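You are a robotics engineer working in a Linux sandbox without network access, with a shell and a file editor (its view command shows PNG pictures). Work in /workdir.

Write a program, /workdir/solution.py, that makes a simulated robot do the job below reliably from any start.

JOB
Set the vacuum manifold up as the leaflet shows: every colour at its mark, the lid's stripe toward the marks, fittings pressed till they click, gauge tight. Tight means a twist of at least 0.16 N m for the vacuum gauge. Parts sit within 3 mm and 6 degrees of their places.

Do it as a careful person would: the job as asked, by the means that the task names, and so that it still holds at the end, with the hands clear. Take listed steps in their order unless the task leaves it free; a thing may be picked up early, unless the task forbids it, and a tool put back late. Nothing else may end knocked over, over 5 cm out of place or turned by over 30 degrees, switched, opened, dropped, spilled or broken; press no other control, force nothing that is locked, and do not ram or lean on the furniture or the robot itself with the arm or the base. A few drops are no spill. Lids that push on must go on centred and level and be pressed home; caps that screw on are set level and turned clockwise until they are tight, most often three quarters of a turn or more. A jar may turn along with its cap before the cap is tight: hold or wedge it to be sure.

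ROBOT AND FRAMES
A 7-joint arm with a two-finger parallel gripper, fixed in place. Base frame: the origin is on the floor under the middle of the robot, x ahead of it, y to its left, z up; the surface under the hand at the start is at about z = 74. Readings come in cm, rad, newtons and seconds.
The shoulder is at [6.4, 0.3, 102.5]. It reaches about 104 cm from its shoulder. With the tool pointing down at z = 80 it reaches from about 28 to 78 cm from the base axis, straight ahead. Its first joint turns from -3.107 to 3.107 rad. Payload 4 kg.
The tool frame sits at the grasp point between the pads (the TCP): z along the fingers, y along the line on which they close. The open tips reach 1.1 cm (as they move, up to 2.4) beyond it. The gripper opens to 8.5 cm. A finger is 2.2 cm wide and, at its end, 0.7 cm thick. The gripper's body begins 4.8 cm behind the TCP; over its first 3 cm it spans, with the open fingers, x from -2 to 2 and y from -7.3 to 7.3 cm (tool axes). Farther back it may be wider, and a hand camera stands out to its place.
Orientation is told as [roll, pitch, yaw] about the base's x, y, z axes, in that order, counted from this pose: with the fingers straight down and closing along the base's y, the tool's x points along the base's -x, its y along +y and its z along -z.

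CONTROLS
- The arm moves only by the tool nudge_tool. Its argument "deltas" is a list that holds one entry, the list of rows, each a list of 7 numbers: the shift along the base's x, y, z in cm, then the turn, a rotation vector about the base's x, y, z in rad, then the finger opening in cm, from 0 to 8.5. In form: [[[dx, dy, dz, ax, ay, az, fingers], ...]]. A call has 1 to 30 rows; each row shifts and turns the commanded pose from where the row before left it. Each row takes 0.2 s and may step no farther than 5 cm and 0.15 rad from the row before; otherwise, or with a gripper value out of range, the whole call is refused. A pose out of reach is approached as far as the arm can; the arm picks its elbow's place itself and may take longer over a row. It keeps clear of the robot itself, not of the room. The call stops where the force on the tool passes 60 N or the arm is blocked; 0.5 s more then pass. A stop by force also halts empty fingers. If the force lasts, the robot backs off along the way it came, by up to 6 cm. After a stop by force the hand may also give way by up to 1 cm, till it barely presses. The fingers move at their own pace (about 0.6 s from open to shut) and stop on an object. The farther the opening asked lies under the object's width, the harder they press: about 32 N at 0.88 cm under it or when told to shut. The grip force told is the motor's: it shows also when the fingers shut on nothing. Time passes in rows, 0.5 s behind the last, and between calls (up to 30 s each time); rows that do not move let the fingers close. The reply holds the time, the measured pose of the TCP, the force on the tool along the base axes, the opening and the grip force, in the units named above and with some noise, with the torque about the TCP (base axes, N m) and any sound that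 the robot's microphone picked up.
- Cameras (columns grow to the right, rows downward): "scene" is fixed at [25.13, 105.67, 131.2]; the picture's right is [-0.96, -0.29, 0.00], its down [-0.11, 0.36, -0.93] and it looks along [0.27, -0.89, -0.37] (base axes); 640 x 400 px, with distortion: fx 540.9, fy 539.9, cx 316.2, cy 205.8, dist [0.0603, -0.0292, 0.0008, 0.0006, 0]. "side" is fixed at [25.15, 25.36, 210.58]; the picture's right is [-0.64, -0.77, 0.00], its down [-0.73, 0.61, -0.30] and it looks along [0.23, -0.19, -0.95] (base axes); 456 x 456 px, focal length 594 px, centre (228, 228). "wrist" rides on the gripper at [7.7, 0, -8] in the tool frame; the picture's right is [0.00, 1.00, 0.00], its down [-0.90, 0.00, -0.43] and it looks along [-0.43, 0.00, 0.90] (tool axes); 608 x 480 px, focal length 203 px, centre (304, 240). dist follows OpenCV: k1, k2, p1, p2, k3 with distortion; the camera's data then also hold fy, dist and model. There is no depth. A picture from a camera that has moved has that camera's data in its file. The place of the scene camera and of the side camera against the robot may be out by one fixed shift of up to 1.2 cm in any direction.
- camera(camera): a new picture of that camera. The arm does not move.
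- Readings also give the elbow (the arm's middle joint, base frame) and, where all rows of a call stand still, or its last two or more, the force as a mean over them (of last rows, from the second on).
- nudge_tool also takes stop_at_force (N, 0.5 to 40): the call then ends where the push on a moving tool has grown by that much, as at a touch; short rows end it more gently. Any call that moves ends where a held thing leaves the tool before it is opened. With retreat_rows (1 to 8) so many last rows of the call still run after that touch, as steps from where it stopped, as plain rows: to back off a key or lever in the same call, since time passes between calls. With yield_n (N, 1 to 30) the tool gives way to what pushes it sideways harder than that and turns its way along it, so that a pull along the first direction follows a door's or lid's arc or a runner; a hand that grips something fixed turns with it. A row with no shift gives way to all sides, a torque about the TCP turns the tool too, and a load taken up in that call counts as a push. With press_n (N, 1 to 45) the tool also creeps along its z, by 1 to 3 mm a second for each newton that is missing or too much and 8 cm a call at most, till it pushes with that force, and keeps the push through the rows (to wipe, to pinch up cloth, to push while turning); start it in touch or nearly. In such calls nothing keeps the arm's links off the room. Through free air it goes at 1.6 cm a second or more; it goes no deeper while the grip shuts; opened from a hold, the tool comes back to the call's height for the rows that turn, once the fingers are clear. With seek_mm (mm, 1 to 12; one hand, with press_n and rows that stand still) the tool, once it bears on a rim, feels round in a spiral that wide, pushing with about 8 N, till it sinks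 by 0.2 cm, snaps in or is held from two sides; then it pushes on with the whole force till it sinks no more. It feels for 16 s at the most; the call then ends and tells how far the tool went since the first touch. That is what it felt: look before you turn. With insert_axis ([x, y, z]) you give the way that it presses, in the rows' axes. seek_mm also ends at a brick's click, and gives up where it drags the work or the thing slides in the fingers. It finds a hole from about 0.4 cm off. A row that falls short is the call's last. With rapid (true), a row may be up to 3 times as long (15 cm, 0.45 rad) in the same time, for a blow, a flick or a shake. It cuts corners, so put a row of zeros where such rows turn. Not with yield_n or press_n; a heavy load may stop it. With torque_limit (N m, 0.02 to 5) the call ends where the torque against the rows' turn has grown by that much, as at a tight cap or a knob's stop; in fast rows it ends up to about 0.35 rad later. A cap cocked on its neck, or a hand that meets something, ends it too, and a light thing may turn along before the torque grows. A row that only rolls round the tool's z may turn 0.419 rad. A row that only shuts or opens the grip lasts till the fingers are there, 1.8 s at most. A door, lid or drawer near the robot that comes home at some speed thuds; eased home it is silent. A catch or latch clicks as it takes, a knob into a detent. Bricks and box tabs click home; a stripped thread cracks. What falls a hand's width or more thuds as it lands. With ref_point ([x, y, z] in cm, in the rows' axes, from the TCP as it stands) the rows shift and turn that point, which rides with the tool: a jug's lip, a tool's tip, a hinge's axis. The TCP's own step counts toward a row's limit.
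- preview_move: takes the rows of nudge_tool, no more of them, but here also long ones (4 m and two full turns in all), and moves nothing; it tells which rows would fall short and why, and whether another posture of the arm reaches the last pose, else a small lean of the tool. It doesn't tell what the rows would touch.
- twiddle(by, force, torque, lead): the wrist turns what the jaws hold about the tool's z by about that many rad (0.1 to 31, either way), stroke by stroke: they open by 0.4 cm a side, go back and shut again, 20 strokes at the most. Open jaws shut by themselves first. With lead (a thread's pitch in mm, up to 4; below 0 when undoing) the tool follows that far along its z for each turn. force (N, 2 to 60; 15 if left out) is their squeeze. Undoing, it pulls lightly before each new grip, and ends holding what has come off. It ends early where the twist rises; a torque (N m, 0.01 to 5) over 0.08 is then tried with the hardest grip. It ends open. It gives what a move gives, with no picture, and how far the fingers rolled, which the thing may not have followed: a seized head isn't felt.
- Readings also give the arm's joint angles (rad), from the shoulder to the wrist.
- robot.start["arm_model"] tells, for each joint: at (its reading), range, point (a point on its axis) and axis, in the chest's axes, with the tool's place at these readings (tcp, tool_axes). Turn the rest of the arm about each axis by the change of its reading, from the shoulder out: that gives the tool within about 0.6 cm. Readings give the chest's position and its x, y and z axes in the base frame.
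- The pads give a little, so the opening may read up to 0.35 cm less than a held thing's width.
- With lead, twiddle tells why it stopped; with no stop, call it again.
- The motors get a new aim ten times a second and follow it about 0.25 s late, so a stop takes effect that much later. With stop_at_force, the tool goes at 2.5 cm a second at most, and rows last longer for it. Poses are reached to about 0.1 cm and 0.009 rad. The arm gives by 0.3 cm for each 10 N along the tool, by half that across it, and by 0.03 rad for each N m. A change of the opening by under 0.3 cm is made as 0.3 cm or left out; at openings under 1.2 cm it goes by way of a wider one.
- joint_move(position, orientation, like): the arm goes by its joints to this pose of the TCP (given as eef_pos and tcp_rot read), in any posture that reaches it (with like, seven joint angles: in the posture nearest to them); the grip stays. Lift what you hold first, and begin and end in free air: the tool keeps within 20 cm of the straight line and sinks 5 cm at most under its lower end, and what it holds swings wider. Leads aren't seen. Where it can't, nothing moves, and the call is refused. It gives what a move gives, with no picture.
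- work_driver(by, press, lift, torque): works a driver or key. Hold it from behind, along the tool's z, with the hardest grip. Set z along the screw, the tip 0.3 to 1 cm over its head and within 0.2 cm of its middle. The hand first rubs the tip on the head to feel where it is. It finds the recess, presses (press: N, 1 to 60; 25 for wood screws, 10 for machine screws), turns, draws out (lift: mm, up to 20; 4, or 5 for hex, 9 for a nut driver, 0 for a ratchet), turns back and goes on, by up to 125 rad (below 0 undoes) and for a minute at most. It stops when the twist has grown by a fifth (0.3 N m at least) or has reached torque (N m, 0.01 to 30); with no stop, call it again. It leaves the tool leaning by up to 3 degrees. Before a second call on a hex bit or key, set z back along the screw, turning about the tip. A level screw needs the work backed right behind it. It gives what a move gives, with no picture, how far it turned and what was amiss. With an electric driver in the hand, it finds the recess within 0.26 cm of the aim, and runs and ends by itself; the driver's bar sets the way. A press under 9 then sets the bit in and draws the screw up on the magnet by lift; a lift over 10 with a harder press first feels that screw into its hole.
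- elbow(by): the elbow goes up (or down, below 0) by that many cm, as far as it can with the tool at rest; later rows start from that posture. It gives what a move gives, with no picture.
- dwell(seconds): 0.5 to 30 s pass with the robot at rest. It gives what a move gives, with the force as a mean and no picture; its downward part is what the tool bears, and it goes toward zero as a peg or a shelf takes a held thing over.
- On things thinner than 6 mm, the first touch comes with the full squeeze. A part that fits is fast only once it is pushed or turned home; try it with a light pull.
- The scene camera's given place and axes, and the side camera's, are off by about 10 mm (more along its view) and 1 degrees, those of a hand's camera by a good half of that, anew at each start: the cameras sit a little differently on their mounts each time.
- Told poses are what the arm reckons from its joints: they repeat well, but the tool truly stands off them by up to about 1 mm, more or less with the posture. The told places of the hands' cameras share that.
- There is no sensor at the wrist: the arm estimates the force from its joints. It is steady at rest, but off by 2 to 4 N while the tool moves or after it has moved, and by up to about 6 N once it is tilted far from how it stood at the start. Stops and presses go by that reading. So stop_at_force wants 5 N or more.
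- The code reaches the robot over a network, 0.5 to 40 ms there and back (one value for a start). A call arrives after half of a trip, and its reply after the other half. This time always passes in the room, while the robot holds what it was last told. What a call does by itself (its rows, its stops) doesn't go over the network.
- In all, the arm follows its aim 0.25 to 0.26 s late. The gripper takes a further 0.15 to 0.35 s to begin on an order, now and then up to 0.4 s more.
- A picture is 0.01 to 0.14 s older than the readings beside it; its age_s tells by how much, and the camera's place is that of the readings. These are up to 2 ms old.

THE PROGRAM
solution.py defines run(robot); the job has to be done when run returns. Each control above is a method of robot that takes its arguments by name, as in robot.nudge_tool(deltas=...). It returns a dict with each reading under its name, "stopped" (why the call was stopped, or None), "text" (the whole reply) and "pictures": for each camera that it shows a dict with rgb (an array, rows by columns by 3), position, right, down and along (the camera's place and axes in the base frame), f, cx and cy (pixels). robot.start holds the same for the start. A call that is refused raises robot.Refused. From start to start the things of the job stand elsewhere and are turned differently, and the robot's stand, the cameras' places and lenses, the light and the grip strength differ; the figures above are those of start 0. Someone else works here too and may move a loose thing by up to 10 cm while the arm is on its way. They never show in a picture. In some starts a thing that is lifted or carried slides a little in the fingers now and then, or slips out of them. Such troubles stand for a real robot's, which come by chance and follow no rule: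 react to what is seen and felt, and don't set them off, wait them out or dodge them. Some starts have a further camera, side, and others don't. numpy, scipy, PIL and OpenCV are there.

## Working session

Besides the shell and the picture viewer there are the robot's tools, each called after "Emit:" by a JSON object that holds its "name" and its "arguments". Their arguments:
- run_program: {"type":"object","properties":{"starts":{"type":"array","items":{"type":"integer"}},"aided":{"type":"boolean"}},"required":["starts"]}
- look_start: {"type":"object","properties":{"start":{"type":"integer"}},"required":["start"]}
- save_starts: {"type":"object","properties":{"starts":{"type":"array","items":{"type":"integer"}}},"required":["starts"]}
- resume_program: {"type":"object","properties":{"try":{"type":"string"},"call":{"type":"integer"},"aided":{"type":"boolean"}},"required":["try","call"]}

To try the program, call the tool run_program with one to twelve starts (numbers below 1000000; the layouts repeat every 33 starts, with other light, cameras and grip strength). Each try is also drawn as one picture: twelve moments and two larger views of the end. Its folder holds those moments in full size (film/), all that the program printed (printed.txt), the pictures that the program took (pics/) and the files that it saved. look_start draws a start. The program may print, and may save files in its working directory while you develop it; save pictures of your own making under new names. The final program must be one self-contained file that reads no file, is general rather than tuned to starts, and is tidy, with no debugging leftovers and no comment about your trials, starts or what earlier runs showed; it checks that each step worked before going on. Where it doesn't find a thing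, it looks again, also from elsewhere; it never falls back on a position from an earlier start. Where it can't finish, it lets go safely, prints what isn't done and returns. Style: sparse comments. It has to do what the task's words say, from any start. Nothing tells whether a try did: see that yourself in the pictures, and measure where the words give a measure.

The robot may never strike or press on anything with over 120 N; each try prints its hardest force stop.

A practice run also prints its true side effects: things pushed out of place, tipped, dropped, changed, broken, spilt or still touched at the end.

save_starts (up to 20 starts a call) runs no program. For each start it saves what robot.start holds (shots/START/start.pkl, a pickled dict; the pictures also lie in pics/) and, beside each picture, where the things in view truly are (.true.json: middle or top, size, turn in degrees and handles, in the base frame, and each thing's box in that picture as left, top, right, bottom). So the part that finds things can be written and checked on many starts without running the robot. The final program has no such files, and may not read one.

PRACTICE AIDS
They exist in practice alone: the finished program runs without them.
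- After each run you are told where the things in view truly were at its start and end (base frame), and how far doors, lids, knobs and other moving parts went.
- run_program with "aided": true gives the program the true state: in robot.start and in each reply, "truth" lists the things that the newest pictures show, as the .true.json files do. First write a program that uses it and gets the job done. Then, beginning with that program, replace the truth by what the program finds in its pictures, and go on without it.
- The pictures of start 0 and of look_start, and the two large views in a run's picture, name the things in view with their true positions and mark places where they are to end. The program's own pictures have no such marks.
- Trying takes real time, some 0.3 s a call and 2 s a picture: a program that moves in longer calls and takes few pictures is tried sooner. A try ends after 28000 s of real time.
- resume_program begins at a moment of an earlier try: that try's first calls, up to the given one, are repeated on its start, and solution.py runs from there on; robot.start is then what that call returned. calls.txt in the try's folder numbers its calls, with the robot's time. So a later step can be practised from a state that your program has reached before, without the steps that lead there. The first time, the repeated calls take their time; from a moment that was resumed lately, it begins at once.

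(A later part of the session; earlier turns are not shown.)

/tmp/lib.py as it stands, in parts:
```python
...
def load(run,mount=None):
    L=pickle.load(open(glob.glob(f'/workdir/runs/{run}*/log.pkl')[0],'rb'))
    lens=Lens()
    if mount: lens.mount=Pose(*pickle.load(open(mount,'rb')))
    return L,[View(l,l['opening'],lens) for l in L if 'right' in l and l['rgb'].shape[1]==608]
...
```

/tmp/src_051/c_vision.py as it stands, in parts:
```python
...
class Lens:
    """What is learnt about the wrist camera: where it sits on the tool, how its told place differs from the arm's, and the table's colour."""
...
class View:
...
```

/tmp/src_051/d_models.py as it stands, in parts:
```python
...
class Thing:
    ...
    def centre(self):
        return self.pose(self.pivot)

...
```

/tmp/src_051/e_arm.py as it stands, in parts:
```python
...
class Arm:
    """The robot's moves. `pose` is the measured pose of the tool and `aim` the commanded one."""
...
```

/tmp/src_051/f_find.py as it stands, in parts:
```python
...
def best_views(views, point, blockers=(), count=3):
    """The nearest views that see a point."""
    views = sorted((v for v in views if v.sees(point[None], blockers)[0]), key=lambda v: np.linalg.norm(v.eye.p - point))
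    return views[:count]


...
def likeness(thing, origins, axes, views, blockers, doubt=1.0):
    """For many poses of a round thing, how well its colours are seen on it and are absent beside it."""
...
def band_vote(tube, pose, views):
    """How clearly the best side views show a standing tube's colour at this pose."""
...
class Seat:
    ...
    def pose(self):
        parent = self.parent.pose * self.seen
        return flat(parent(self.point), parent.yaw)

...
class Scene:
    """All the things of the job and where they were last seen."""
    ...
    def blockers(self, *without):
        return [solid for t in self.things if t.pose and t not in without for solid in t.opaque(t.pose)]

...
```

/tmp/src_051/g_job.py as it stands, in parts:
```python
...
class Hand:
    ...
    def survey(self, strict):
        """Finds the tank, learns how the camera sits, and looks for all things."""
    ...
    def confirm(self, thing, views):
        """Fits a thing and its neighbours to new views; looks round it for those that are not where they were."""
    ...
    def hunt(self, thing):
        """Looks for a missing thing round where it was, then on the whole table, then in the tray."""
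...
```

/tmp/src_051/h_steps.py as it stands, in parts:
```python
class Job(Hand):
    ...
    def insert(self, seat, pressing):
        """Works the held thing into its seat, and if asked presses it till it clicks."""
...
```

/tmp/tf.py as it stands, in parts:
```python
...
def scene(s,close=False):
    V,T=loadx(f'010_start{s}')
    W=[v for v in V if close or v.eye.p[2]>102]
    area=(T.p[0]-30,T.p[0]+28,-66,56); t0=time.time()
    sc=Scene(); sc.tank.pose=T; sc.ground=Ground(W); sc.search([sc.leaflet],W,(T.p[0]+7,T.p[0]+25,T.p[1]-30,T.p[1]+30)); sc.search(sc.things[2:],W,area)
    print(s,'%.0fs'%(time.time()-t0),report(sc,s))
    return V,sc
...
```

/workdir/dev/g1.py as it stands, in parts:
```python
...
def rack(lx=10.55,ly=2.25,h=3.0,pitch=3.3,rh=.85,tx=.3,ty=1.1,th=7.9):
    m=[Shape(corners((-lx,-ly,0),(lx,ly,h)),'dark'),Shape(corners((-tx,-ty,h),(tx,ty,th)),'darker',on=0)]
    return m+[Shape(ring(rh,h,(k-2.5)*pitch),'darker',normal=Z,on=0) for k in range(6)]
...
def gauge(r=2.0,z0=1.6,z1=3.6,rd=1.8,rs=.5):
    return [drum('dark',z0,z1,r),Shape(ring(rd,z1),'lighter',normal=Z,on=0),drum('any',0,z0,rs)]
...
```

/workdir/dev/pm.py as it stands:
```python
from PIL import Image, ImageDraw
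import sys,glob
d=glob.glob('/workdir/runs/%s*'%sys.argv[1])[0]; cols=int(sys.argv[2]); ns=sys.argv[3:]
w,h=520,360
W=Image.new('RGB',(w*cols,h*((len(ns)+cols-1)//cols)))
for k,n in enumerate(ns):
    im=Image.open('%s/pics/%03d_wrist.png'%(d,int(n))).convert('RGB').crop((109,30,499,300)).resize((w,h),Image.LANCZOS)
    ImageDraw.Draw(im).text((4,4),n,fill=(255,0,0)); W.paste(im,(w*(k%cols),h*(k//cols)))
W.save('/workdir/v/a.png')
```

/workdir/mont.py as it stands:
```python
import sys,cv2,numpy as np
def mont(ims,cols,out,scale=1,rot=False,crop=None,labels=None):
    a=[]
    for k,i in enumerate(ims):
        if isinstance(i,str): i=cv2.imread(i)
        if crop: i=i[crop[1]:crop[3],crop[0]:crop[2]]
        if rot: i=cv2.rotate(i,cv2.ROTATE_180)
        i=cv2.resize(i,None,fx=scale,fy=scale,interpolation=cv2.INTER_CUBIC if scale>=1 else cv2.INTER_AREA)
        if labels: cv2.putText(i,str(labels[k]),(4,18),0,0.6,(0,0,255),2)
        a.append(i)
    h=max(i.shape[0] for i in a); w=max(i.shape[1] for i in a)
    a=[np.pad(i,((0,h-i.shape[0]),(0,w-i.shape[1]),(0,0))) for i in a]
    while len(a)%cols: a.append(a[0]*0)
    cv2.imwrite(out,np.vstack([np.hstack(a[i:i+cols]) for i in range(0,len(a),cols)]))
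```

View /workdir/v/a.png

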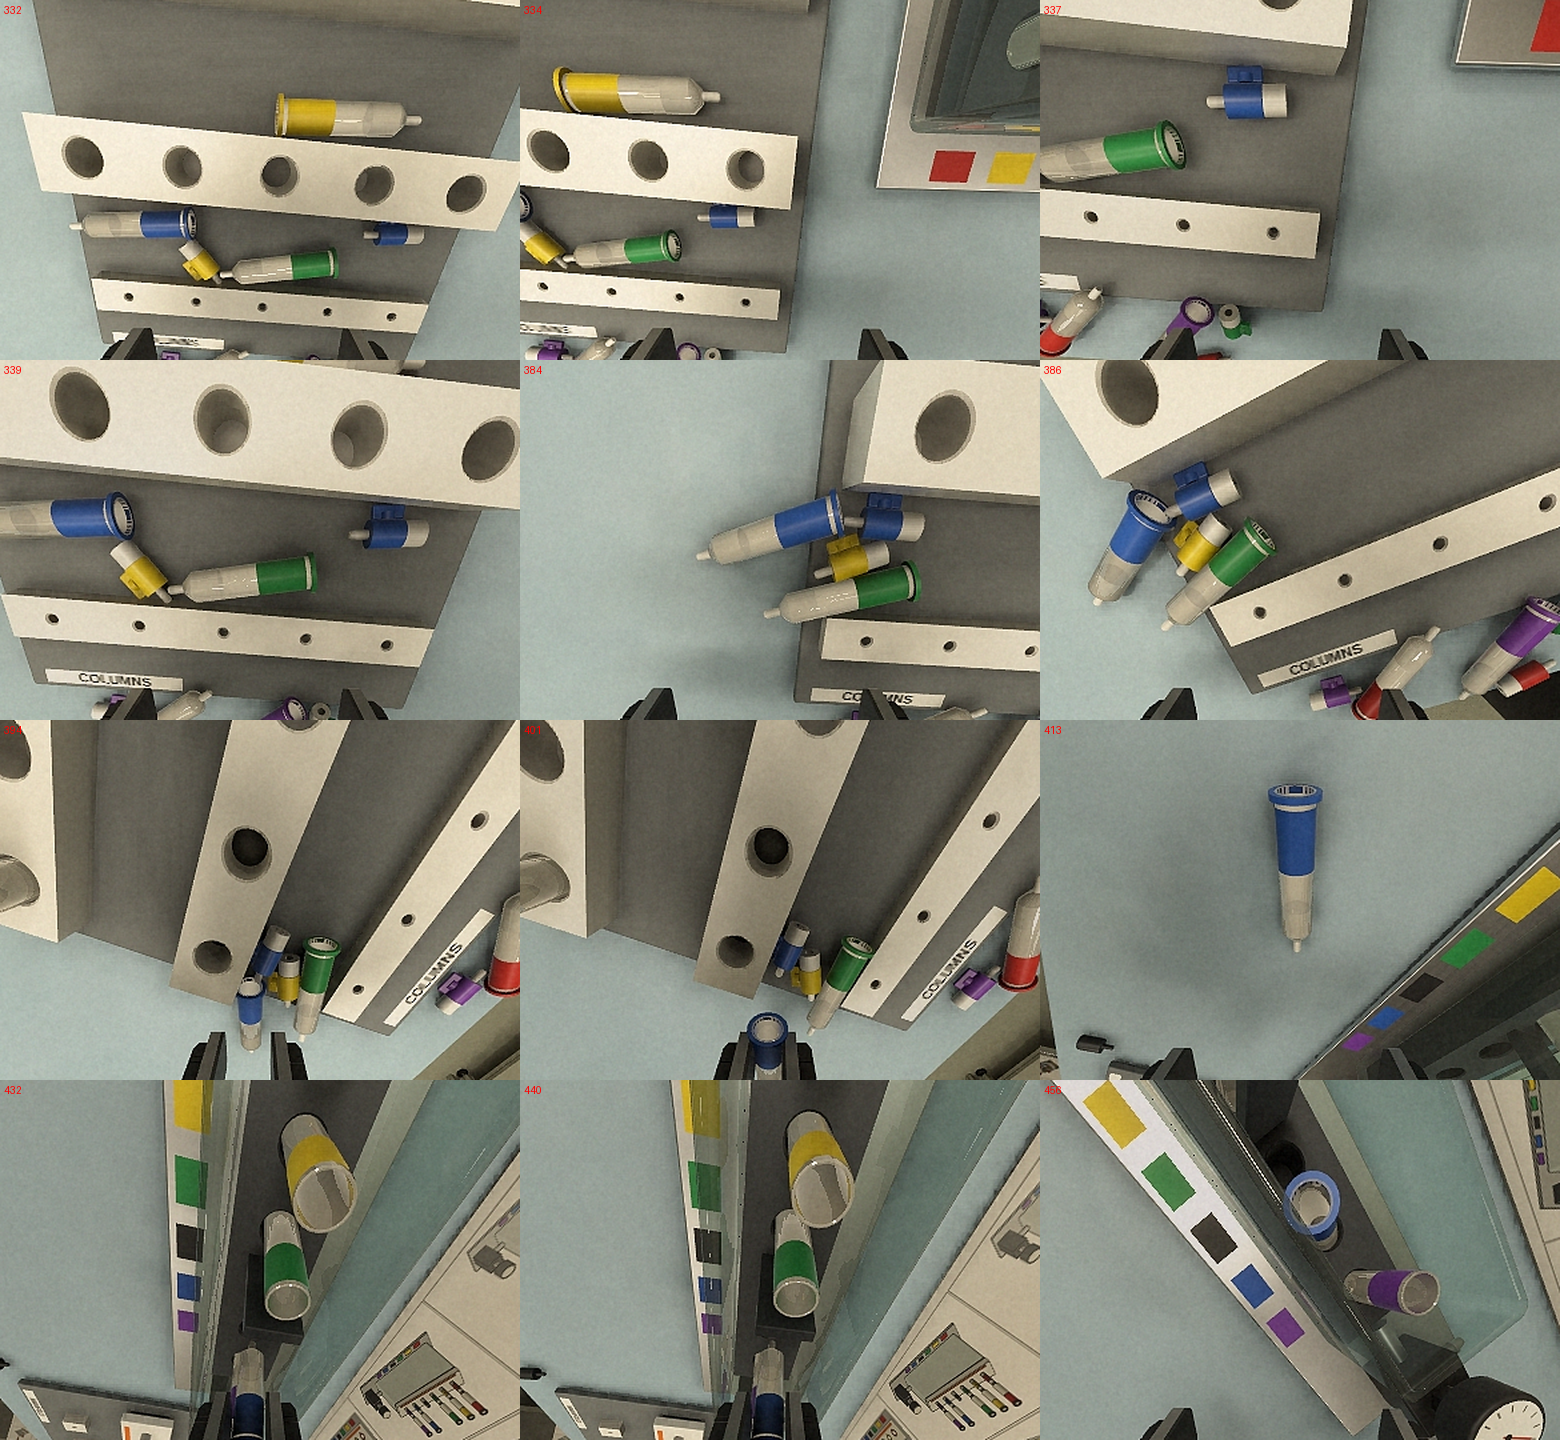

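```bash
cd /workdir; sed -n 1,125p src/c_vision.py; cat dev/rl.py | head -50; grep -n "class Tube" -A42 src/d_models.py; grep -n "class Thing" -A60 src/d_models.py | grep -n "stays" -A6
```

```text
# ---------------------------------------------------------------- pictures and model fitting

TABLE_RGB = np.array([0.62, 0.68, 0.66], np.float32)
HUES = {"red": (5, 13), "orange": (24, 11), "brass": (40, 16), "yellow": (51, 15), "green": (128, 24), "blue": (217, 17), "purple": (282, 30)}
CLIP = 0.975
MOUNT = Pose((7.7, 0, -8), Rotation.from_matrix([[0, -0.9029, -0.4299], [1, 0, 0], [0, -0.4299, 0.9029]]).as_matrix())


def ramp(x, lo, hi):
    return np.clip((x - lo) / (hi - lo), 0, 1)


class Lens:
    """What is learnt about the wrist camera: where it sits on the tool, how its told place differs from the arm's, and the table's colour."""

    def __init__(self):
        self.mount, self.table, self.gain, self.burnt, self.offsets = MOUNT, None, 1.0, False, []

    def tool_pose(self, told, measured):
        """Moves the tool pose that a picture tells by as much as such poses differ from the measured ones, in the tool's axes and in the room's."""
        self.offsets.append((np.c_[told.R, np.eye(3)], told.twist_to(measured)))
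        axes, twists = map(np.array, zip(*self.offsets))
        shifts = np.linalg.lstsq(np.vstack(axes), twists[:, :3].ravel(), rcond=None)[0]
        self.last = np.r_[axes[-1] @ shifts, np.median(twists[:, 3:], 0)]  #DBG
        return told.moved(np.r_[axes[-1] @ shifts, np.median(twists[:, 3:], 0)])

    def learn_colour(self, view, raw):
        x, y = np.meshgrid(np.arange(45.0, 85), np.arange(-50.0, 60))
        uv, depth = view.project(np.c_[x.ravel(), y.ravel(), np.full(x.size, TABLE)])
        c = look_up(raw, uv[(depth > 0) & view.open_at(uv)])
        c = c[c.mean(1) > 0.4 * np.percentile(c.mean(1), 90)]
        self.burnt = np.mean(c[:, 1] > CLIP) > 0.25
        if self.burnt:
            c = np.r_[c[(c.max(1) < CLIP) & (c[:, 1] > 0.75) & (c[:, 0] < 0.975 * c[:, 1])], [TABLE_RGB]]
        else:
            c = c[c[:, 2] / c[:, 0] > np.median(c[:, 2] / c[:, 0])]
        chroma = c / c[:, 1:2]
        centre = np.median(chroma, 0)
        for _ in range(5):
            centre = np.median(chroma[np.abs(chroma - centre).max(1) < 0.04], 0)
        self.table = centre.astype(np.float32)

    def mend(self, raw):
        """Gives overexposed patches a colour again: the table's if they border on it, or else a warm white."""
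        table = (raw / self.table).max(2, keepdims=True) * self.table
        alike = np.abs(np.minimum(table, 1) - raw).max(2) < 0.03

        def bordering(mask, share):
            count, labels = cv2.connectedComponents(mask, connectivity=4)
            beside = cv2.dilate(labels.astype(np.float32), np.ones((3, 3), np.uint8)).astype(int) * (labels == 0)
            touching, rim = (np.bincount(patches.ravel(), minlength=count) for patches in (beside * alike, beside))
            return (touching > share * rim)[labels]

        burnt = (alike & (raw.max(2) > CLIP)).astype(np.uint8)
        wide = cv2.morphologyEx(burnt, cv2.MORPH_OPEN, cv2.getStructuringElement(cv2.MORPH_ELLIPSE, (51, 51)))
        bare = bordering(burnt, 0.1) & ((wide > 0) | bordering(burnt - wide, 0.3))
        return np.where(burnt[..., None], np.where(bare[..., None], table, raw * np.float32((1.06, 1.01, 0.95))), raw)

    def balance(self, raw):
        rgb = (self.mend(raw) if self.burnt else raw) * (TABLE_RGB / TABLE_RGB[1] / self.table)
        c = cv2.resize(rgb, None, fx=0.25, fy=0.25, interpolation=cv2.INTER_AREA).reshape(-1, 3)
        c = c[c[:, 1] > 0.3]
        table = np.abs(c / c[:, 1:2] - TABLE_RGB / TABLE_RGB[1]).max(1) < 0.03
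        if table.sum() > 300:
            self.gain = float(TABLE_RGB[1] / np.median(c[table, 1]))
        return rgb * self.gain


def look_up(image, uv):
    grid = np.asarray(uv, np.float32).reshape(-1, 2)
    n = len(grid)
    grid = grid[None] if 0 < n < 30000 else np.concatenate([grid, np.zeros((1024 - n % 1024, 2), np.float32)]).reshape(-1, 1024, 2)
    out = cv2.remap(image, grid, None, cv2.INTER_LINEAR, borderMode=cv2.BORDER_REPLICATE)
    return out.reshape(-1, *image.shape[2:])[:n].reshape(np.shape(uv)[:-1] + image.shape[2:])


class View:
    def __init__(self, picture, opening, lens):
        told = Pose(picture["position"], Rotation.from_matrix(np.c_[picture["right"], picture["down"], picture["along"]]).as_matrix())
        self.tool, self.lens, self.opening = told * MOUNT.inv(), lens, opening
        self.f, self.centre = picture["f"], np.array([picture["cx"], picture["cy"]]) - 0.5
        self.rgb, self.maps, self.placed = np.asarray(picture["rgb"], np.float32) / 255, {}, (None, None, None)
        self.draw_gripper()
        if lens.table is None:
            lens.learn_colour(self, self.rgb)
        self.rgb = cv2.GaussianBlur(lens.balance(self.rgb), (0, 0), 0.6)

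    @property
    def eye(self):
        if self.placed[:2] != (self.tool, self.lens.mount):
            self.placed = self.tool, self.lens.mount, self.tool * self.lens.mount
        return self.placed[2]

    def project(self, points, eye=None):
        eye = eye or self.eye
        q = (np.asarray(points, float) - eye.p) @ eye.R
        return q[..., :2] / np.maximum(q[..., 2:], 0.2) * self.f + self.centre, q[..., 2]

    def rays(self, uv):
        uv = np.asarray(uv, float)
        return np.concatenate([(uv - self.centre) / self.f, np.ones(uv.shape[:-1] + (1,))], -1) @ self.eye.R.T

    def on_plane(self, uv, z):
        ray, o = self.rays(uv), self.eye.p
        return o + ray * (z - o[2]) / np.minimum(ray[..., 2:], -0.02)

    def draw_gripper(self):
        mask = np.ones(self.rgb.shape[:2], np.uint8)
        for solid in finger_solids(self.opening):
            uv = self.project(self.tool(solid))[0]
            cv2.fillConvexPoly(mask, cv2.convexHull(np.clip(uv, -3000, 3000).astype(np.int32)), 0)
        mask = cv2.erode(mask, np.ones((5, 5), np.uint8))
        mask[:3], mask[-3:], mask[:, :3], mask[:, -3:] = 0, 0, 0, 0
        self.free = mask

    def open_at(self, uv):
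        return look_up(self.free, uv) > 0

    def sees(self, points, blockers=()):
        uv, depth = self.project(points)
        ok = (depth > 1) & self.open_at(uv)
        for box in blockers:
            ok &= ~box.hides(points, self.eye.p)
        return ok

from lib import *
import json
exec(compile(open('/workdir/dev/z_dbg.py').read().split('_look =')[0].replace('def log(','def _log('),'dbg','exec'),globals())
np.set_printoptions(precision=2,suppress=True,linewidth=200)
def log(*a): print(*a)
import lib
class Run:
    """offline access to a run: r.job(k) restores the state at view k; r.view(k)"""
    def __init__(s,name):
        s.d=glob.glob(f'/workdir/runs/{name}')[0]; s.S=pickle.load(open(s.d+'/views.pkl','rb'))
        s.files=sorted(glob.glob(s.d+'/pics/*_wrist.png'),key=lambda f:int(os.path.basename(f).split('_')[0]))[-len(s.S):]
        st=sorted(glob.glob(s.d+'/state_*.pkl')); s.ground=pickle.load(open(st[0],'rb'))[1] if st else None
        s.lens=Lens(); s.lens.mount=Pose(*s.S[-1]['mount']); s.lens.table=s.S[-1]['table']
        f=s.d+'/pics/000_wrist.png'
        if os.path.exists(f):
            j=json.load(open(f[:-4]+'.json')); j['rgb']=cv2.imread(f)[:,:,::-1]; L=Lens(); View(j,8.5,L)
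            if L.burnt: s.lens.table,s.lens.burnt=L.table,True
    def view(s,k):
        j=json.load(open(s.files[k][:-4]+'.json')); j['rgb']=cv2.imread(s.files[k])[:,:,::-1]
        v=View(j,s.S[k]['opening'],s.lens); v.tool=v.tool.moved(s.S[k].get('offset',np.zeros(6))); return v
    def job(s,k=-1,st=None):
        d=s.S[k] if st is None else pickle.load(open(s.d+f'/state_{st}.pkl','rb'))[0]
        j=Job.__new__(Job); j.lens=Lens(); j.held=j.hold=None; j.failed=[]; j.margin=0.18; j.scene=Scene(); j.arm=Arm.__new__(Arm); restore(j,d,s.ground)
        j.arm.q=d['q']; j.arm.opening=d['opening']; j.arm.pose=j.arm.aim
        j.held=next((t for t in j.scene.things if t.name==d['held']),None); j.hold=d['hold'] and Pose(*d['hold']); j.width=d['opening']
        return j
    def draw(s,k,centre=None,half=(130,100),zoom=2,st=None):
        v=s.view(k); j=s.job(k if st is None else st); it=[(t.model,v.tool*j.hold if t is j.held else t.pose) for t in j.scene.things if t.pose and t.model]
        if isinstance(centre,str): t=[t for t in j.scene.things if t.name==centre][0]; centre=v.tool(j.hold(t.pivot)) if t is j.held else t.centre
        if centre is None: centre=v.tool((0,0,2))
        im=draw(v,it,centre,half,zoom); cv2.putText(im,str(k),(4,18),0,0.6,(0,0,255),2); return im
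def T(j,name): return [t for t in j.scene.things if t.name==name][0]
if __name__=='__main__':
    # rl.py RUN cols zoom half centre|- views...
    r=Run(sys.argv[1]); z=float(sys.argv[3]); h=int(sys.argv[4]); c=None if sys.argv[5]=='-' else sys.argv[5]
    mont([r.draw(int(k.split(':')[0]),c,(h,int(h*.8)),z,int(k.split(':')[1]) if ':' in k else None) for k in sys.argv[6:]],int(sys.argv[2]),'/workdir/v/a.png')
263:class Tube(Thing):
264-    length, radius, pivot, least = 7.6, 0.78, (0, 0, 5.5), 0.28
265-    width, lows, high = 1.56, (5.7, 6.45, 4.7), 7.6
266-    slots = [(BARS[2][0], y, 1.4) for y in BAR_HOLES]
267-
268-    def __init__(self, colour):
269-        super().__init__(colour + " tube")
270-        self.colour, self.keys = colour, [(colour, (0, 0, 6.2))]
271-        self.model = [drum("any", 0.3, 5.08, 0.77, weight=0.3), drum(colour, 5.08, 7.37, 0.78), drum("any", 7.37, 7.6, 0.77, weight=0.5)]
272-        self.samples = samples(colour, ("any", 2.5, 4.7, 0.77), (colour, 5.08, 7.37, 0.78))
273-
274-    def solids(self, pose):
275-        return [Rod(pose, 0, self.length, self.radius)]
276-
277-
278-class Plug(Thing):
279-    length, radius, pivot, colour, least = 2.4, 0.6, (0, 0, 1.6), "dark", 0.45
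280-    width, lows, high = 1.2, (1.35, 1.6), 2.4
281-    slots = [(*HOLDERS[0][:2], 1.45)]
282-    keys, pitches, samples = [("dark", pivot)], Stopcock.pitches, samples("dark", ("dark", 0.2, 0.8, 0.2), ("dark", 0.8, 2.4, 0.6))
283-    model = [drum("dark", 0, 0.8, 0.2), drum("dark", 0.8, 2.4, 0.6)]
284-
285-
286-class Gauge(Thing):
287-    length, radius, pivot, least = 3.9, 2.05, (0, 0, 2.85), 0.42
288-    width, lows, high = 4.15, (2.0, 2.6), 3.9
289-    slots = [(*HOLDERS[1][:2], 1.3)]
290-    keys, pitches = [("pale", (0, 0, 3.9)), ("brass", (0, 0, 0.9)), ("dark", pivot)], (90, -90, -65, -40, 0, 42)
291-    model = [drum("dark", 1.8, 3.9, 2.02), Shape(ring(1.84, 3.9), "lighter", normal=Z, on=0), drum("brass", 0, 1.8, 0.39, 0.5, weight=0.7)]
292-    samples = samples("dark", ("dark", 1.8, 3.9, 2.02), ends=[("pale", 2, 1.3, 3.9, 1), ("pale", -1.5, 2.2, 3.8, 1), ("dark", 1, 1.5, 1.8, 2), ("brass", 1, 0.2, 0.3, 2)])
293-
294-    def solids(self, pose):
295-        return [Rod(pose, 0, 1.8, 0.45), Rod(pose, 1.8, self.length, self.radius)]
296-
297-
298-class Rack(Thing):
299-    pivot, spin, least = (0, 0, 1.5), 0.2, 0.25
300-    model = [Shape(corners((-10.48, -2.22, 0), (10.48, 2.22, RACK_TOP)), "dark", weight=0.5),
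301-             Shape(corners((-0.27, -1.16, RACK_TOP), (0.27, 1.16, TAB_TOP)), "darker", on=0, weight=0.5)] + [hole(0.87, x, 0, RACK_TOP, on=0) for x in PLACES]
302-    probes = [("dark", 3.3, 0.5, grid(-10, 10, -1.5, 1.5)), ("dark", 3.3, 0.7, np.c_[PLACES, np.zeros(6)]), ("dark", 3.3, -1, border(-12.5, 12.5, -4.5, 4.5)),
303-              ("pale", 3.3, -1, grid(-10, 10, -1.5, 1.5)), ("table", 3.3, -1, grid(-10, 10, -1.5, 1.5))]
304-    floor = 0.7
305-
15:141-    def stays(self, pose):
16-142-        return bool(self.pose) and np.linalg.norm(pose(self.pivot) - self.centre) < 1
17-143-
18-144-    def plumb(self, pose):
19-145-        """The nearest pose in which the thing stands upright."""
20-146-        return Pose(pose(self.pivot), align(pose.R[:, 2], Z) @ pose.R) * Pose(-np.array(self.pivot))
21-147-
```

```bash
cd /workdir; python3 dev/pm.py 052_start5001 3 151 $(ls runs/052_start5001/pics | grep png | sed 's/_.*//' | sort -n | awk '$1>151 && $1<=197' | tr '\n' ' ')
```

```text
(no output)
```

View /workdir/v/a.png

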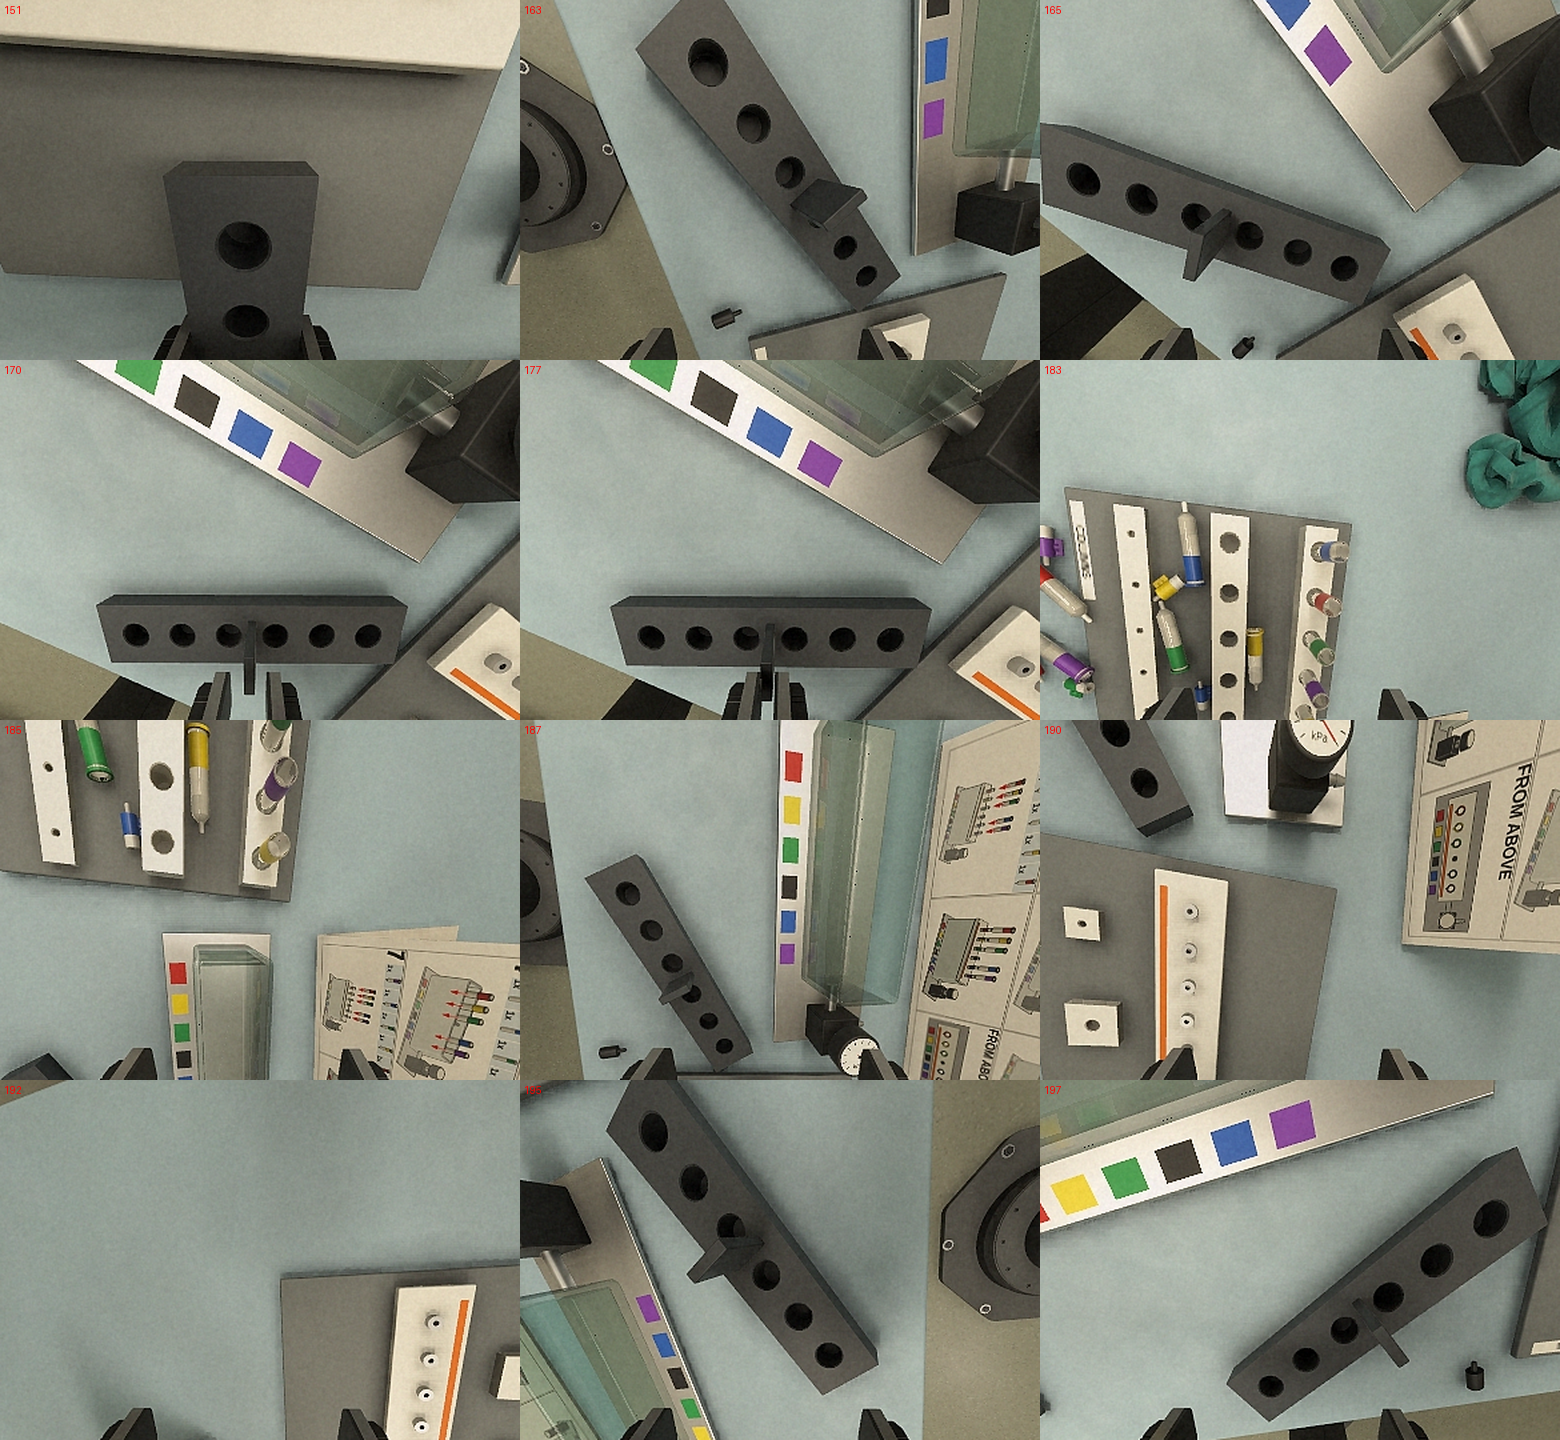

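```bash
cd /workdir/dev; cat lib.py | head -30; cat > rp.py <<'E'
from rl import *
class Replay(Job):
    """offline survey on the pictures of a final-build run"""
    def __init__(s,name):
        s.d=glob.glob(f'/workdir/runs/{name}')[0]
        s.files=sorted(glob.glob(s.d+'/pics/*_wrist.png'),key=lambda f:int(os.path.basename(f).split('_')[0]))
        s.lens,s.scene=Lens(),Scene(); s.held=s.hold=None; s.rounds=0; s.k=1; s.failed=[]; s.margin=.18
        s.arm=Arm.__new__(Arm); s.arm.opening=8.5
        class R: start={'pictures':{'wrist':s.pic(s.files[0])}}
        s.robot=R
    def pic(s,f):
        j=json.load(open(f[:-4]+'.json')); j['rgb']=cv2.imread(f)[:,:,::-1]; return j
    def at(s,n): s.k=[int(os.path.basename(f).split('_')[0]) for f in s.files].index(n)
    def look(s): s.k+=1; return View(s.pic(s.files[s.k-1]),8.5,s.lens)
    def go(s,*a,**k): return True
    def rest(s): pass
    def peer(s,*a): return s.look()
    def show(s,c=None):
        for t in s.scene.things:
            if c is None or t.colour in c: print('  ',t.name,t.pose and t.centre.round(1),t.pose and t.pose.R[:,2].round(2))
E
cat > /tmp/t1.py <<'E'
import sys; sys.path.insert(0,'/workdir/dev')
from rp import *
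j=Replay('052_start5001'); j.survey(True); print(j.files[j.k-1]); j.show()
import dill_or_none
E
sed -i '/dill_or/d' /tmp/t1.py; cat >> /tmp/t1.py <<'E'
pickle.dump((j.lens,j.scene),open('/tmp/s5001.pkl','wb'))
s=j.scene; s.gauge.pose=s.gauge.seat.pose; s.gauge.done=True; s.rack.pose=None
j.at(183); j.hunt(s.rack); j.show()
E
time python3 /tmp/t1.py
```

```text
import sys,glob,pickle,os
sys.path.insert(0,'/workdir')
_ns={}
for _f in sorted(glob.glob('/workdir/src/[a-y]_*.py')):
    exec(compile(open(_f).read(),_f,'exec'),globals())
from mont import mont
np.set_printoptions(precision=3,suppress=True,linewidth=200)
def draw(view,items,centre=None,half=40,zoom=5,blockers=()):
    im=np.clip(view.rgb*255,0,255).astype(np.uint8)[:,:,::-1]
    if centre is None: c=view.centre; 
    else: c=view.project(centre)[0]
    hx,hy=(half,half) if np.isscalar(half) else half
    M=np.array([[zoom,0,zoom*(hx-c[0])],[0,zoom,zoom*(hy-c[1])]],float)
    im=cv2.warpAffine(im,M,(int(2*hx*zoom),int(2*hy*zoom)),flags=cv2.INTER_CUBIC)
    for model,pose in items:
        P,uv,n,o=outline(model,pose,view,1.5,blockers)
        for u in uv@M[:,:2].T+M[:,2]: cv2.circle(im,(int(round(u[0])),int(round(u[1]))),1 if zoom>2 else 0,(255,0,255),-1)
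    return im
from scipy.optimize import least_squares
def hull_dist(view,pts,uv):
    a=view.project(pts)[0]; o=cv2.convexHull(a.astype(np.float32),returnPoints=False).ravel(); a=a[o]
    s=np.roll(a,-1,0)-a; n=np.c_[s[:,1],-s[:,0]]/(np.linalg.norm(s,axis=1)[:,None]+1e-9)
    return (uv@n.T-(a*n).sum(1)).max(1)
def measure(fn,par,inst,sig=(1,1,1,.1,.1,.3),reaches=(5,3,2,2),blockers=(),psig=0.3,quiet=False):
    """inst: list of [pose, views, extra kwargs]"""
    names=list(par); p=np.array([par[k] for k in names],float); p0=p.copy(); sig=np.array(sig,float)
    poses=[i[0] for i in inst]
    for reach in reaches:
        obs=[]
        for j,i in enumerate(inst):
/workdir/runs/052_start5001/pics/043_wrist.png
   tank [64.9  3.1 74. ] [-0.  0.  1.]
   leaflet [76.9 -3.4 74. ] [0. 0. 1.]
   parts tray [50.7 30.4 74. ] [0. 0. 1.]
   lid [ 57.1 -32.5  76.9] [-0.  0.  1.]
   rack [ 76.1 -31.4  76.3] [ 0.07 -0.    1.  ]
   lid tray [ 57.1 -32.5  74. ] [-0. -0.  1.]
   gauge [ 45.9 -34.9  78. ] [-0. -0.  1.]
   red tube [66.8 34.6 80.9] [0. 0. 1.]
   yellow tube [66.7 22.  80.9] [0. 0. 1.]
   green tube [66.7 30.4 80.9] [0. 0. 1.]
   blue tube [66.8 38.8 80.9] [0. 0. 1.]
   purple tube [66.7 26.2 80.9] [0. 0. 1.]
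   red column [43.7 34.1 75.3] [-0.71  0.68 -0.18]
   yellow column [61.4 28.2 75.9] [-0.06  1.    0.04]
   green column [53.6 28.8 75.9] [ 0.22 -0.97  0.04]
   blue column [55.4 37.3 75.9] [ 0.12 -0.99  0.04]
   purple column [43.8 27.2 75.5] [ 0.78 -0.58  0.24]
   red stopcock [40.9 26.1 74.6] [-0.28  0.96  0.  ]
   yellow stopcock [53.2 34.2 75.7] [ 0.76  0.65 -0.  ]
   green stopcock [44.3 24.4 74.9] [ 0.87 -0.    0.49]
   blue stopcock [56.  23.4 75.7] [ 0.11 -0.99 -0.  ]
   purple stopcock [43.6 37.2 74.6] [ 0.08  1.   -0.  ]
   plug [ 42.8 -16.6  74.6] [ 0.99  0.14 -0.  ]
   tank [64.9  3.1 74. ] [-0.  0.  1.]
   leaflet [76.9 -3.4 74. ] [0. 0. 1.]
   parts tray [50.8 30.4 74. ] [ 0. -0.  1.]
   lid [ 57.  -32.4  76.9] [ 0. -0.  1.]
   rack [50.3 -8.2 75.5] [-0. -0.  1.]
   lid tray [ 57.1 -32.5  74. ] [-0. -0.  1.]
   gauge [ 66.1 -12.8  83.4] [0. 0. 1.]
   red tube [66.8 34.6 80.9] [ 0. -0.  1.]
   yellow tube [66.8 22.  80.9] [ 0. -0.  1.]
   green tube [66.8 30.4 80.9] [ 0. -0.  1.]
   blue tube [56.6 26.7 82.2] [ 0.17 -0.09  0.98]
   purple tube [66.8 26.2 80.9] [ 0. -0.  1.]
   red column [43.7 34.1 75.3] [-0.71  0.68 -0.18]
   yellow column [61.4 28.2 75.9] [-0.06  1.    0.04]
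   green column [53.6 28.8 75.9] [ 0.22 -0.97  0.04]
   blue column [55.4 37.3 75.9] [ 0.12 -0.99  0.04]
   purple column [43.9 27.3 75.5] [ 0.78 -0.59  0.21]
   red stopcock [40.9 26.1 74.6] [-0.27  0.96 -0.  ]
   yellow stopcock [61.4 27.7 79.7] [-0.01 -0.75 -0.66]
   green stopcock [44.4 24.4 74.9] [0.87 0.   0.49]
   blue stopcock [56.  23.4 75.7] [ 0.12 -0.99 -0.  ]
   purple stopcock [43.6 37.2 74.6] [ 0.08  1.   -0.  ]
   plug [ 42.9 -16.6  74.6] [-0.99 -0.14 -0.  ]
real	0m37.198s
user	0m41.403s
sys	0m0.530s
```

```bash
cd /workdir/dev; cat > /tmp/t2.py <<'E'
import sys; sys.path.insert(0,'/workdir/dev')
import rp, lib
from rp import *
def load():
    j=Replay('052_start5001'); j.lens,j.scene=pickle.load(open('/tmp/s5001.pkl','rb')); s=j.scene
    s.gauge.pose=s.gauge.seat.pose; s.gauge.done=True; return j,s
j,s=load(); s.rack.pose=None
import builtins; lib.log=log; lib.VERBOSE=1
j.at(183); V=[j.look() for _ in range(5)]
for t in s.things[7:]:
    bl=s.blockers(t); bv=best_views(V,t.centre,bl)
    print(t.name,len(bv),'like %.2f'%likeness(t,t.pose.p[None],t.pose.R[None,:,2],bv,bl,0.05)[0], 'vote %.2f'%band_vote(t,t.pose,V) if t in s.tubes else '')
j.at(183); j.hunt(s.rack); j.show(['blue'])
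s.rack.pose=s.rack.seat.pose; s.rack.done=True
for t in s.tubes[:3]: t.pose=t.seat.pose; t.done=True
b=s.tubes[3]
for n in (332,337,384,388):
    j.at(n); V=[j.look(),j.look()]
    if n==384:
        for t,p in ((b,(0,15,0)),(s.stopcocks[3],(0,15,0))): t.pose+=p
    print(n,j.confirm(b,V)); j.show(['blue'])
    if not b.pose: break
E
time python3 /tmp/t2.py 2>&1 | cut -c1-420
```

```text
red tube 1 like 0.91 vote 0.48
yellow tube 2 like 0.94 vote 0.94
green tube 2 like 0.78 vote 0.72
blue tube 1 like 0.60 vote 0.08
purple tube 2 like 0.84 vote 0.82
red column 1 like 0.92 
yellow column 2 like 0.86 
green column 2 like 0.89 
blue column 1 like 0.92 
purple column 2 like 0.90 
red stopcock 2 like 0.93 
yellow stopcock 1 like 0.84 
green stopcock 1 like 0.88 
blue stopcock 2 like 0.84 
purple stopcock 1 like 0.88 
plug 3 like 0.75 
  tank 0.88 [-0.13 -0.08 -0.  ]
FITS blue [[([56, 24, 76], '0.49 0.94 0.69')], [([58, 24, 77], '0.30 0.75 0.36'), ([57, 24, 78], '0.25 0.77 0.35')], [([56, 23, 76], '0.63 0.84 0.66'), ([57, 23, 80], '0.33 0.74 0.36'), ([56, 23, 76], '0.64 0.84 0.67')]]
FITS red [[([41, 27, 75], '0.27 0.84 0.43')], [([41, 26, 75], '0.74 0.90 0.79'), ([42, 27, 77], '0.26 0.84 0.42'), ([43, 25, 78], '0.35 0.72 0.35'), ([45, 25, 80], '0.25 0.73 0.31'), ([41, 26, 75], '0.74 0.90 0.79')]]
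FITS yellow [[([61, 28, 76], '0.76 0.86 0.76'), ([61, 28, 76], '0.75 0.86 0.75'), ([61, 28, 79], '0.32 0.75 0.37'), ([61, 28, 76], '0.75 0.86 0.75')], [([62, 29, 76], '0.50 0.77 0.50'), ([61, 29, 76], '0.49 0.69 0.36'), ([61, 28, 80], '0.36 0.87 0.53'), ([61, 27, 81], '0.36 0.78 0.43')]]
FITS green [[([54, 29, 76], '0.71 0.86 0.73'), ([46, 24, 76], '0.30 0.73 0.33'), ([54, 29, 76], '0.71 0.86 0.73'), ([54, 29, 76], '0.71 0.86 0.73')], [([54, 28, 76], '0.48 0.88 0.62'), ([44, 24, 75], '0.78 0.81 0.68'), ([54, 28, 76], '0.38 0.73 0.37'), ([44, 24, 76], '0.38 0.75 0.40'), ([44, 24, 75], '0.78 0.80 0.68')]]
FITS purple [[([44, 27, 75], '0.65 0.91 0.75'), ([46, 26, 76], '0.35 0.79 0.44'), ([44, 27, 75], '0.65 0.91 0.75')], [([44, 27, 76], '0.46 0.89 0.62'), ([45, 27, 77], '0.41 0.80 0.49'), ([46, 26, 79], '0.37 0.78 0.43')]]
FITS dark [[([43, -17, 75], '0.80 0.90 0.84'), ([43, -17, 75], '0.64 0.76 0.53'), ([43, -17, 75], '0.64 0.76 0.53')]]
   blue tube [56.6 26.7 82.2] [ 0.17 -0.09  0.98]
   blue column [55.4 37.3 75.9] [ 0.12 -0.99  0.04]
   blue stopcock [56.  23.4 75.7] [ 0.12 -0.99 -0.  ]
  refit blue tube 0.12 311 [ 0.14 -0.09 -0.12]
  refit green column 0.69 170 [-0.04 -0.03  0.  ]
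  refit yellow stopcock 0.21 241 [-0.22 -0.05  0.02]
  refit blue stopcock 0.72 79 [-0.01 -0.04  0.  ]
FITS blue [[([56, 24, 76], '0.33 0.84 0.48'), ([56, 25, 77], '0.31 0.85 0.47')], [([56, 23, 76], '0.68 0.88 0.74'), ([56, 23, 76], '0.54 0.83 0.59'), ([56, 23, 76], '0.70 0.88 0.74')]]
FITS yellow [[([53, 34, 76], '0.69 0.82 0.65'), ([53, 35, 74], '0.42 0.81 0.50'), ([54, 34, 77], '0.30 0.77 0.39')]]
  searched ['blue tube', 'yellow stopcock', 'blue stopcock'] missing ['blue tube']
332 False
   blue tube None None
   blue column [55.4 37.3 75.9] [ 0.12 -0.99  0.04]
   blue stopcock [56.  23.4 75.7] [ 0.12 -0.99 -0.  ]
real	0m17.145s
user	0m18.454s
sys	0m0.327s
```

```bash
cd /workdir/dev; cat > /tmp/t3.py <<'E'
import sys; sys.path.insert(0,'/workdir/dev')
from rl import *
for d in sorted(glob.glob('/workdir/runs/0[2-5]*')):
    if not os.path.exists(d+'/views.pkl'): continue
    S=pickle.load(open(d+'/views.pkl','rb'))
    out=[]
    for k,s in enumerate(S):
        for n,(p,_,dn) in s['things'].items():
            if 'tube' in n and p is not None and p[1][2,2]<0.9 and s['held']!=n: out.append((n,k))
    hunts=[k for k in range(1,len(S)) if S[k]['rounds']>S[k-1]['rounds'] and S[k]['rounds']>1]
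    if out or hunts: print(os.path.basename(d),'lying',sorted({n for n,_ in out}),[k for _,k in out][:1],[k for _,k in out][-1:],'hunts',hunts)
E
python3 /tmp/t3.py; grep -n "least" ../src/d_models.py
```

```text
021_start1 lying [] [] [] hunts [12, 19, 24, 33, 40, 47, 56, 63, 70, 77, 84, 91, 100, 107, 114, 121, 128]
022_start1 lying [] [] [] hunts [8, 22, 36, 50, 64, 78, 92, 106, 120, 134, 148, 162, 176, 190, 204, 218, 234, 250, 272, 286, 300, 314, 328, 342]
025_start1 lying [] [] [] hunts [8]
026_start0 lying ['yellow tube'] [6] [11] hunts []
026_start11 lying ['blue tube'] [6] [11] hunts []
026_start4 lying [] [] [] hunts [21, 35, 65, 79, 93, 109, 123, 137]
026_start5 lying [] [] [] hunts [28, 42, 58, 74, 88, 104, 120, 134, 150, 166, 180, 196, 212, 228, 242, 256, 270, 286]
026_start9 lying [] [] [] hunts [31, 47, 61, 75, 91, 107, 121, 135, 149, 163, 177, 191, 205, 219, 233, 247, 261, 275]
027_start7 lying [] [] [] hunts [53, 67, 81, 95, 109, 123, 137, 151, 165, 179, 193, 207, 221, 235, 249, 263, 277, 291, 305, 319, 333, 347, 361, 375, 415, 431, 447, 463, 479, 493, 509, 523, 539, 555, 571, 587, 603, 617, 633, 649, 665, 679, 695, 711, 727, 743, 759, 773, 789, 805, 821, 837, 853, 869, 885, 899, 915, 929, 945, 961, 1003]
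029_start7 lying [] [] [] hunts [77, 99, 151, 165, 179, 193, 248, 302, 360]
032_start0 lying ['purple tube', 'yellow tube'] [6] [31] hunts []
032_start12 lying [] [] [] hunts [140, 152, 227, 267, 343, 357, 371, 385, 399, 418, 435, 452]
032_start15 lying [] [] [] hunts [108, 220, 237, 254]
032_start22 lying [] [] [] hunts [33, 111, 128, 145, 211, 228, 245, 262, 279, 296, 313, 330, 402, 419, 436, 459, 476, 493, 510]
032_start4 lying [] [] [] hunts [95, 112, 129, 213, 230, 247, 353]
032_start9 lying [] [] [] hunts [148]
035_start45 lying [] [] [] hunts [28, 174]
035_start58 lying [] [] [] hunts [175]
036_start46 lying [] [] [] hunts [138, 197]
036_start52 lying [] [] [] hunts [122, 136, 150, 164, 190, 204, 218, 232, 246, 260, 274, 288]
036_start66 lying ['red tube'] [12] [17] hunts [197, 214, 231]
036_start70 lying ['green tube', 'purple tube'] [10] [10] hunts [63, 79, 87, 95, 103, 111, 119, 127, 140, 148, 156]
036_start89 lying [] [] [] hunts [20, 88]
040_start103 lying [] [] [] hunts [72, 143, 160, 177, 224, 241, 258, 275, 292, 309, 326, 343]
040_start67 lying [] [] [] hunts [203, 220, 237, 269, 286, 303, 320, 337]
041_start49 lying ['blue tube', 'green tube', 'purple tube', 'red tube', 'yellow tube'] [10] [330] hunts [11, 16, 30, 49, 66, 83, 100, 117, 134, 151, 168, 185, 276, 281, 286, 291, 296, 301, 306, 311, 316, 321, 326, 331]
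046_start47 lying [] [] [] hunts [142]
046_start49 lying [] [] [] hunts [16]
046_start62 lying [] [] [] hunts [137, 154]
046_start65 lying ['blue tube'] [21] [29] hunts [16, 30]
048_start200 lying [] [] [] hunts [74]
048_start207 lying ['blue tube', 'purple tube', 'red tube', 'yellow tube'] [10] [141] hunts [65, 82, 106, 135]
048_start213 lying [] [] [] hunts [18, 32, 46, 60, 74, 88, 107, 126, 143, 162, 181, 191, 371]
048_start220 lying ['blue tube'] [10] [15] hunts []
049_start207 lying ['green tube', 'purple tube'] [64] [88] hunts [84]
049_start224 lying ['purple tube', 'yellow tube'] [80] [84] hunts [25, 30, 35, 40, 45, 50, 55, 60, 65, 70, 75, 80]
050_start234 lying [] [] [] hunts [222]
050_start239 lying [] [] [] hunts [16]
050_start240 lying [] [] [] hunts [213]
131:    colour, spin, least, sure, pitches, facing = None, 1e-4, 0.33, 0.2, (90, 0, -20, 20), 180
198:    least, pitches = 0.45, (90, -90, 0, -30, 30, 62)
218:    length, radius, pivot, least = 7.0, 0.76, (0, 0, 4.5), 0.42
264:    length, radius, pivot, least = 7.6, 0.78, (0, 0, 5.5), 0.28
279:    length, radius, pivot, colour, least = 2.4, 0.6, (0, 0, 1.6), "dark", 0.45
287:    length, radius, pivot, least = 3.9, 2.05, (0, 0, 2.85), 0.42
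299:    pivot, spin, least = (0, 0, 1.5), 0.2, 0.25
317:    pivot, spin, least, sure = (0, 0, LID_TOP), 0.1, 0.5, 0.33
```

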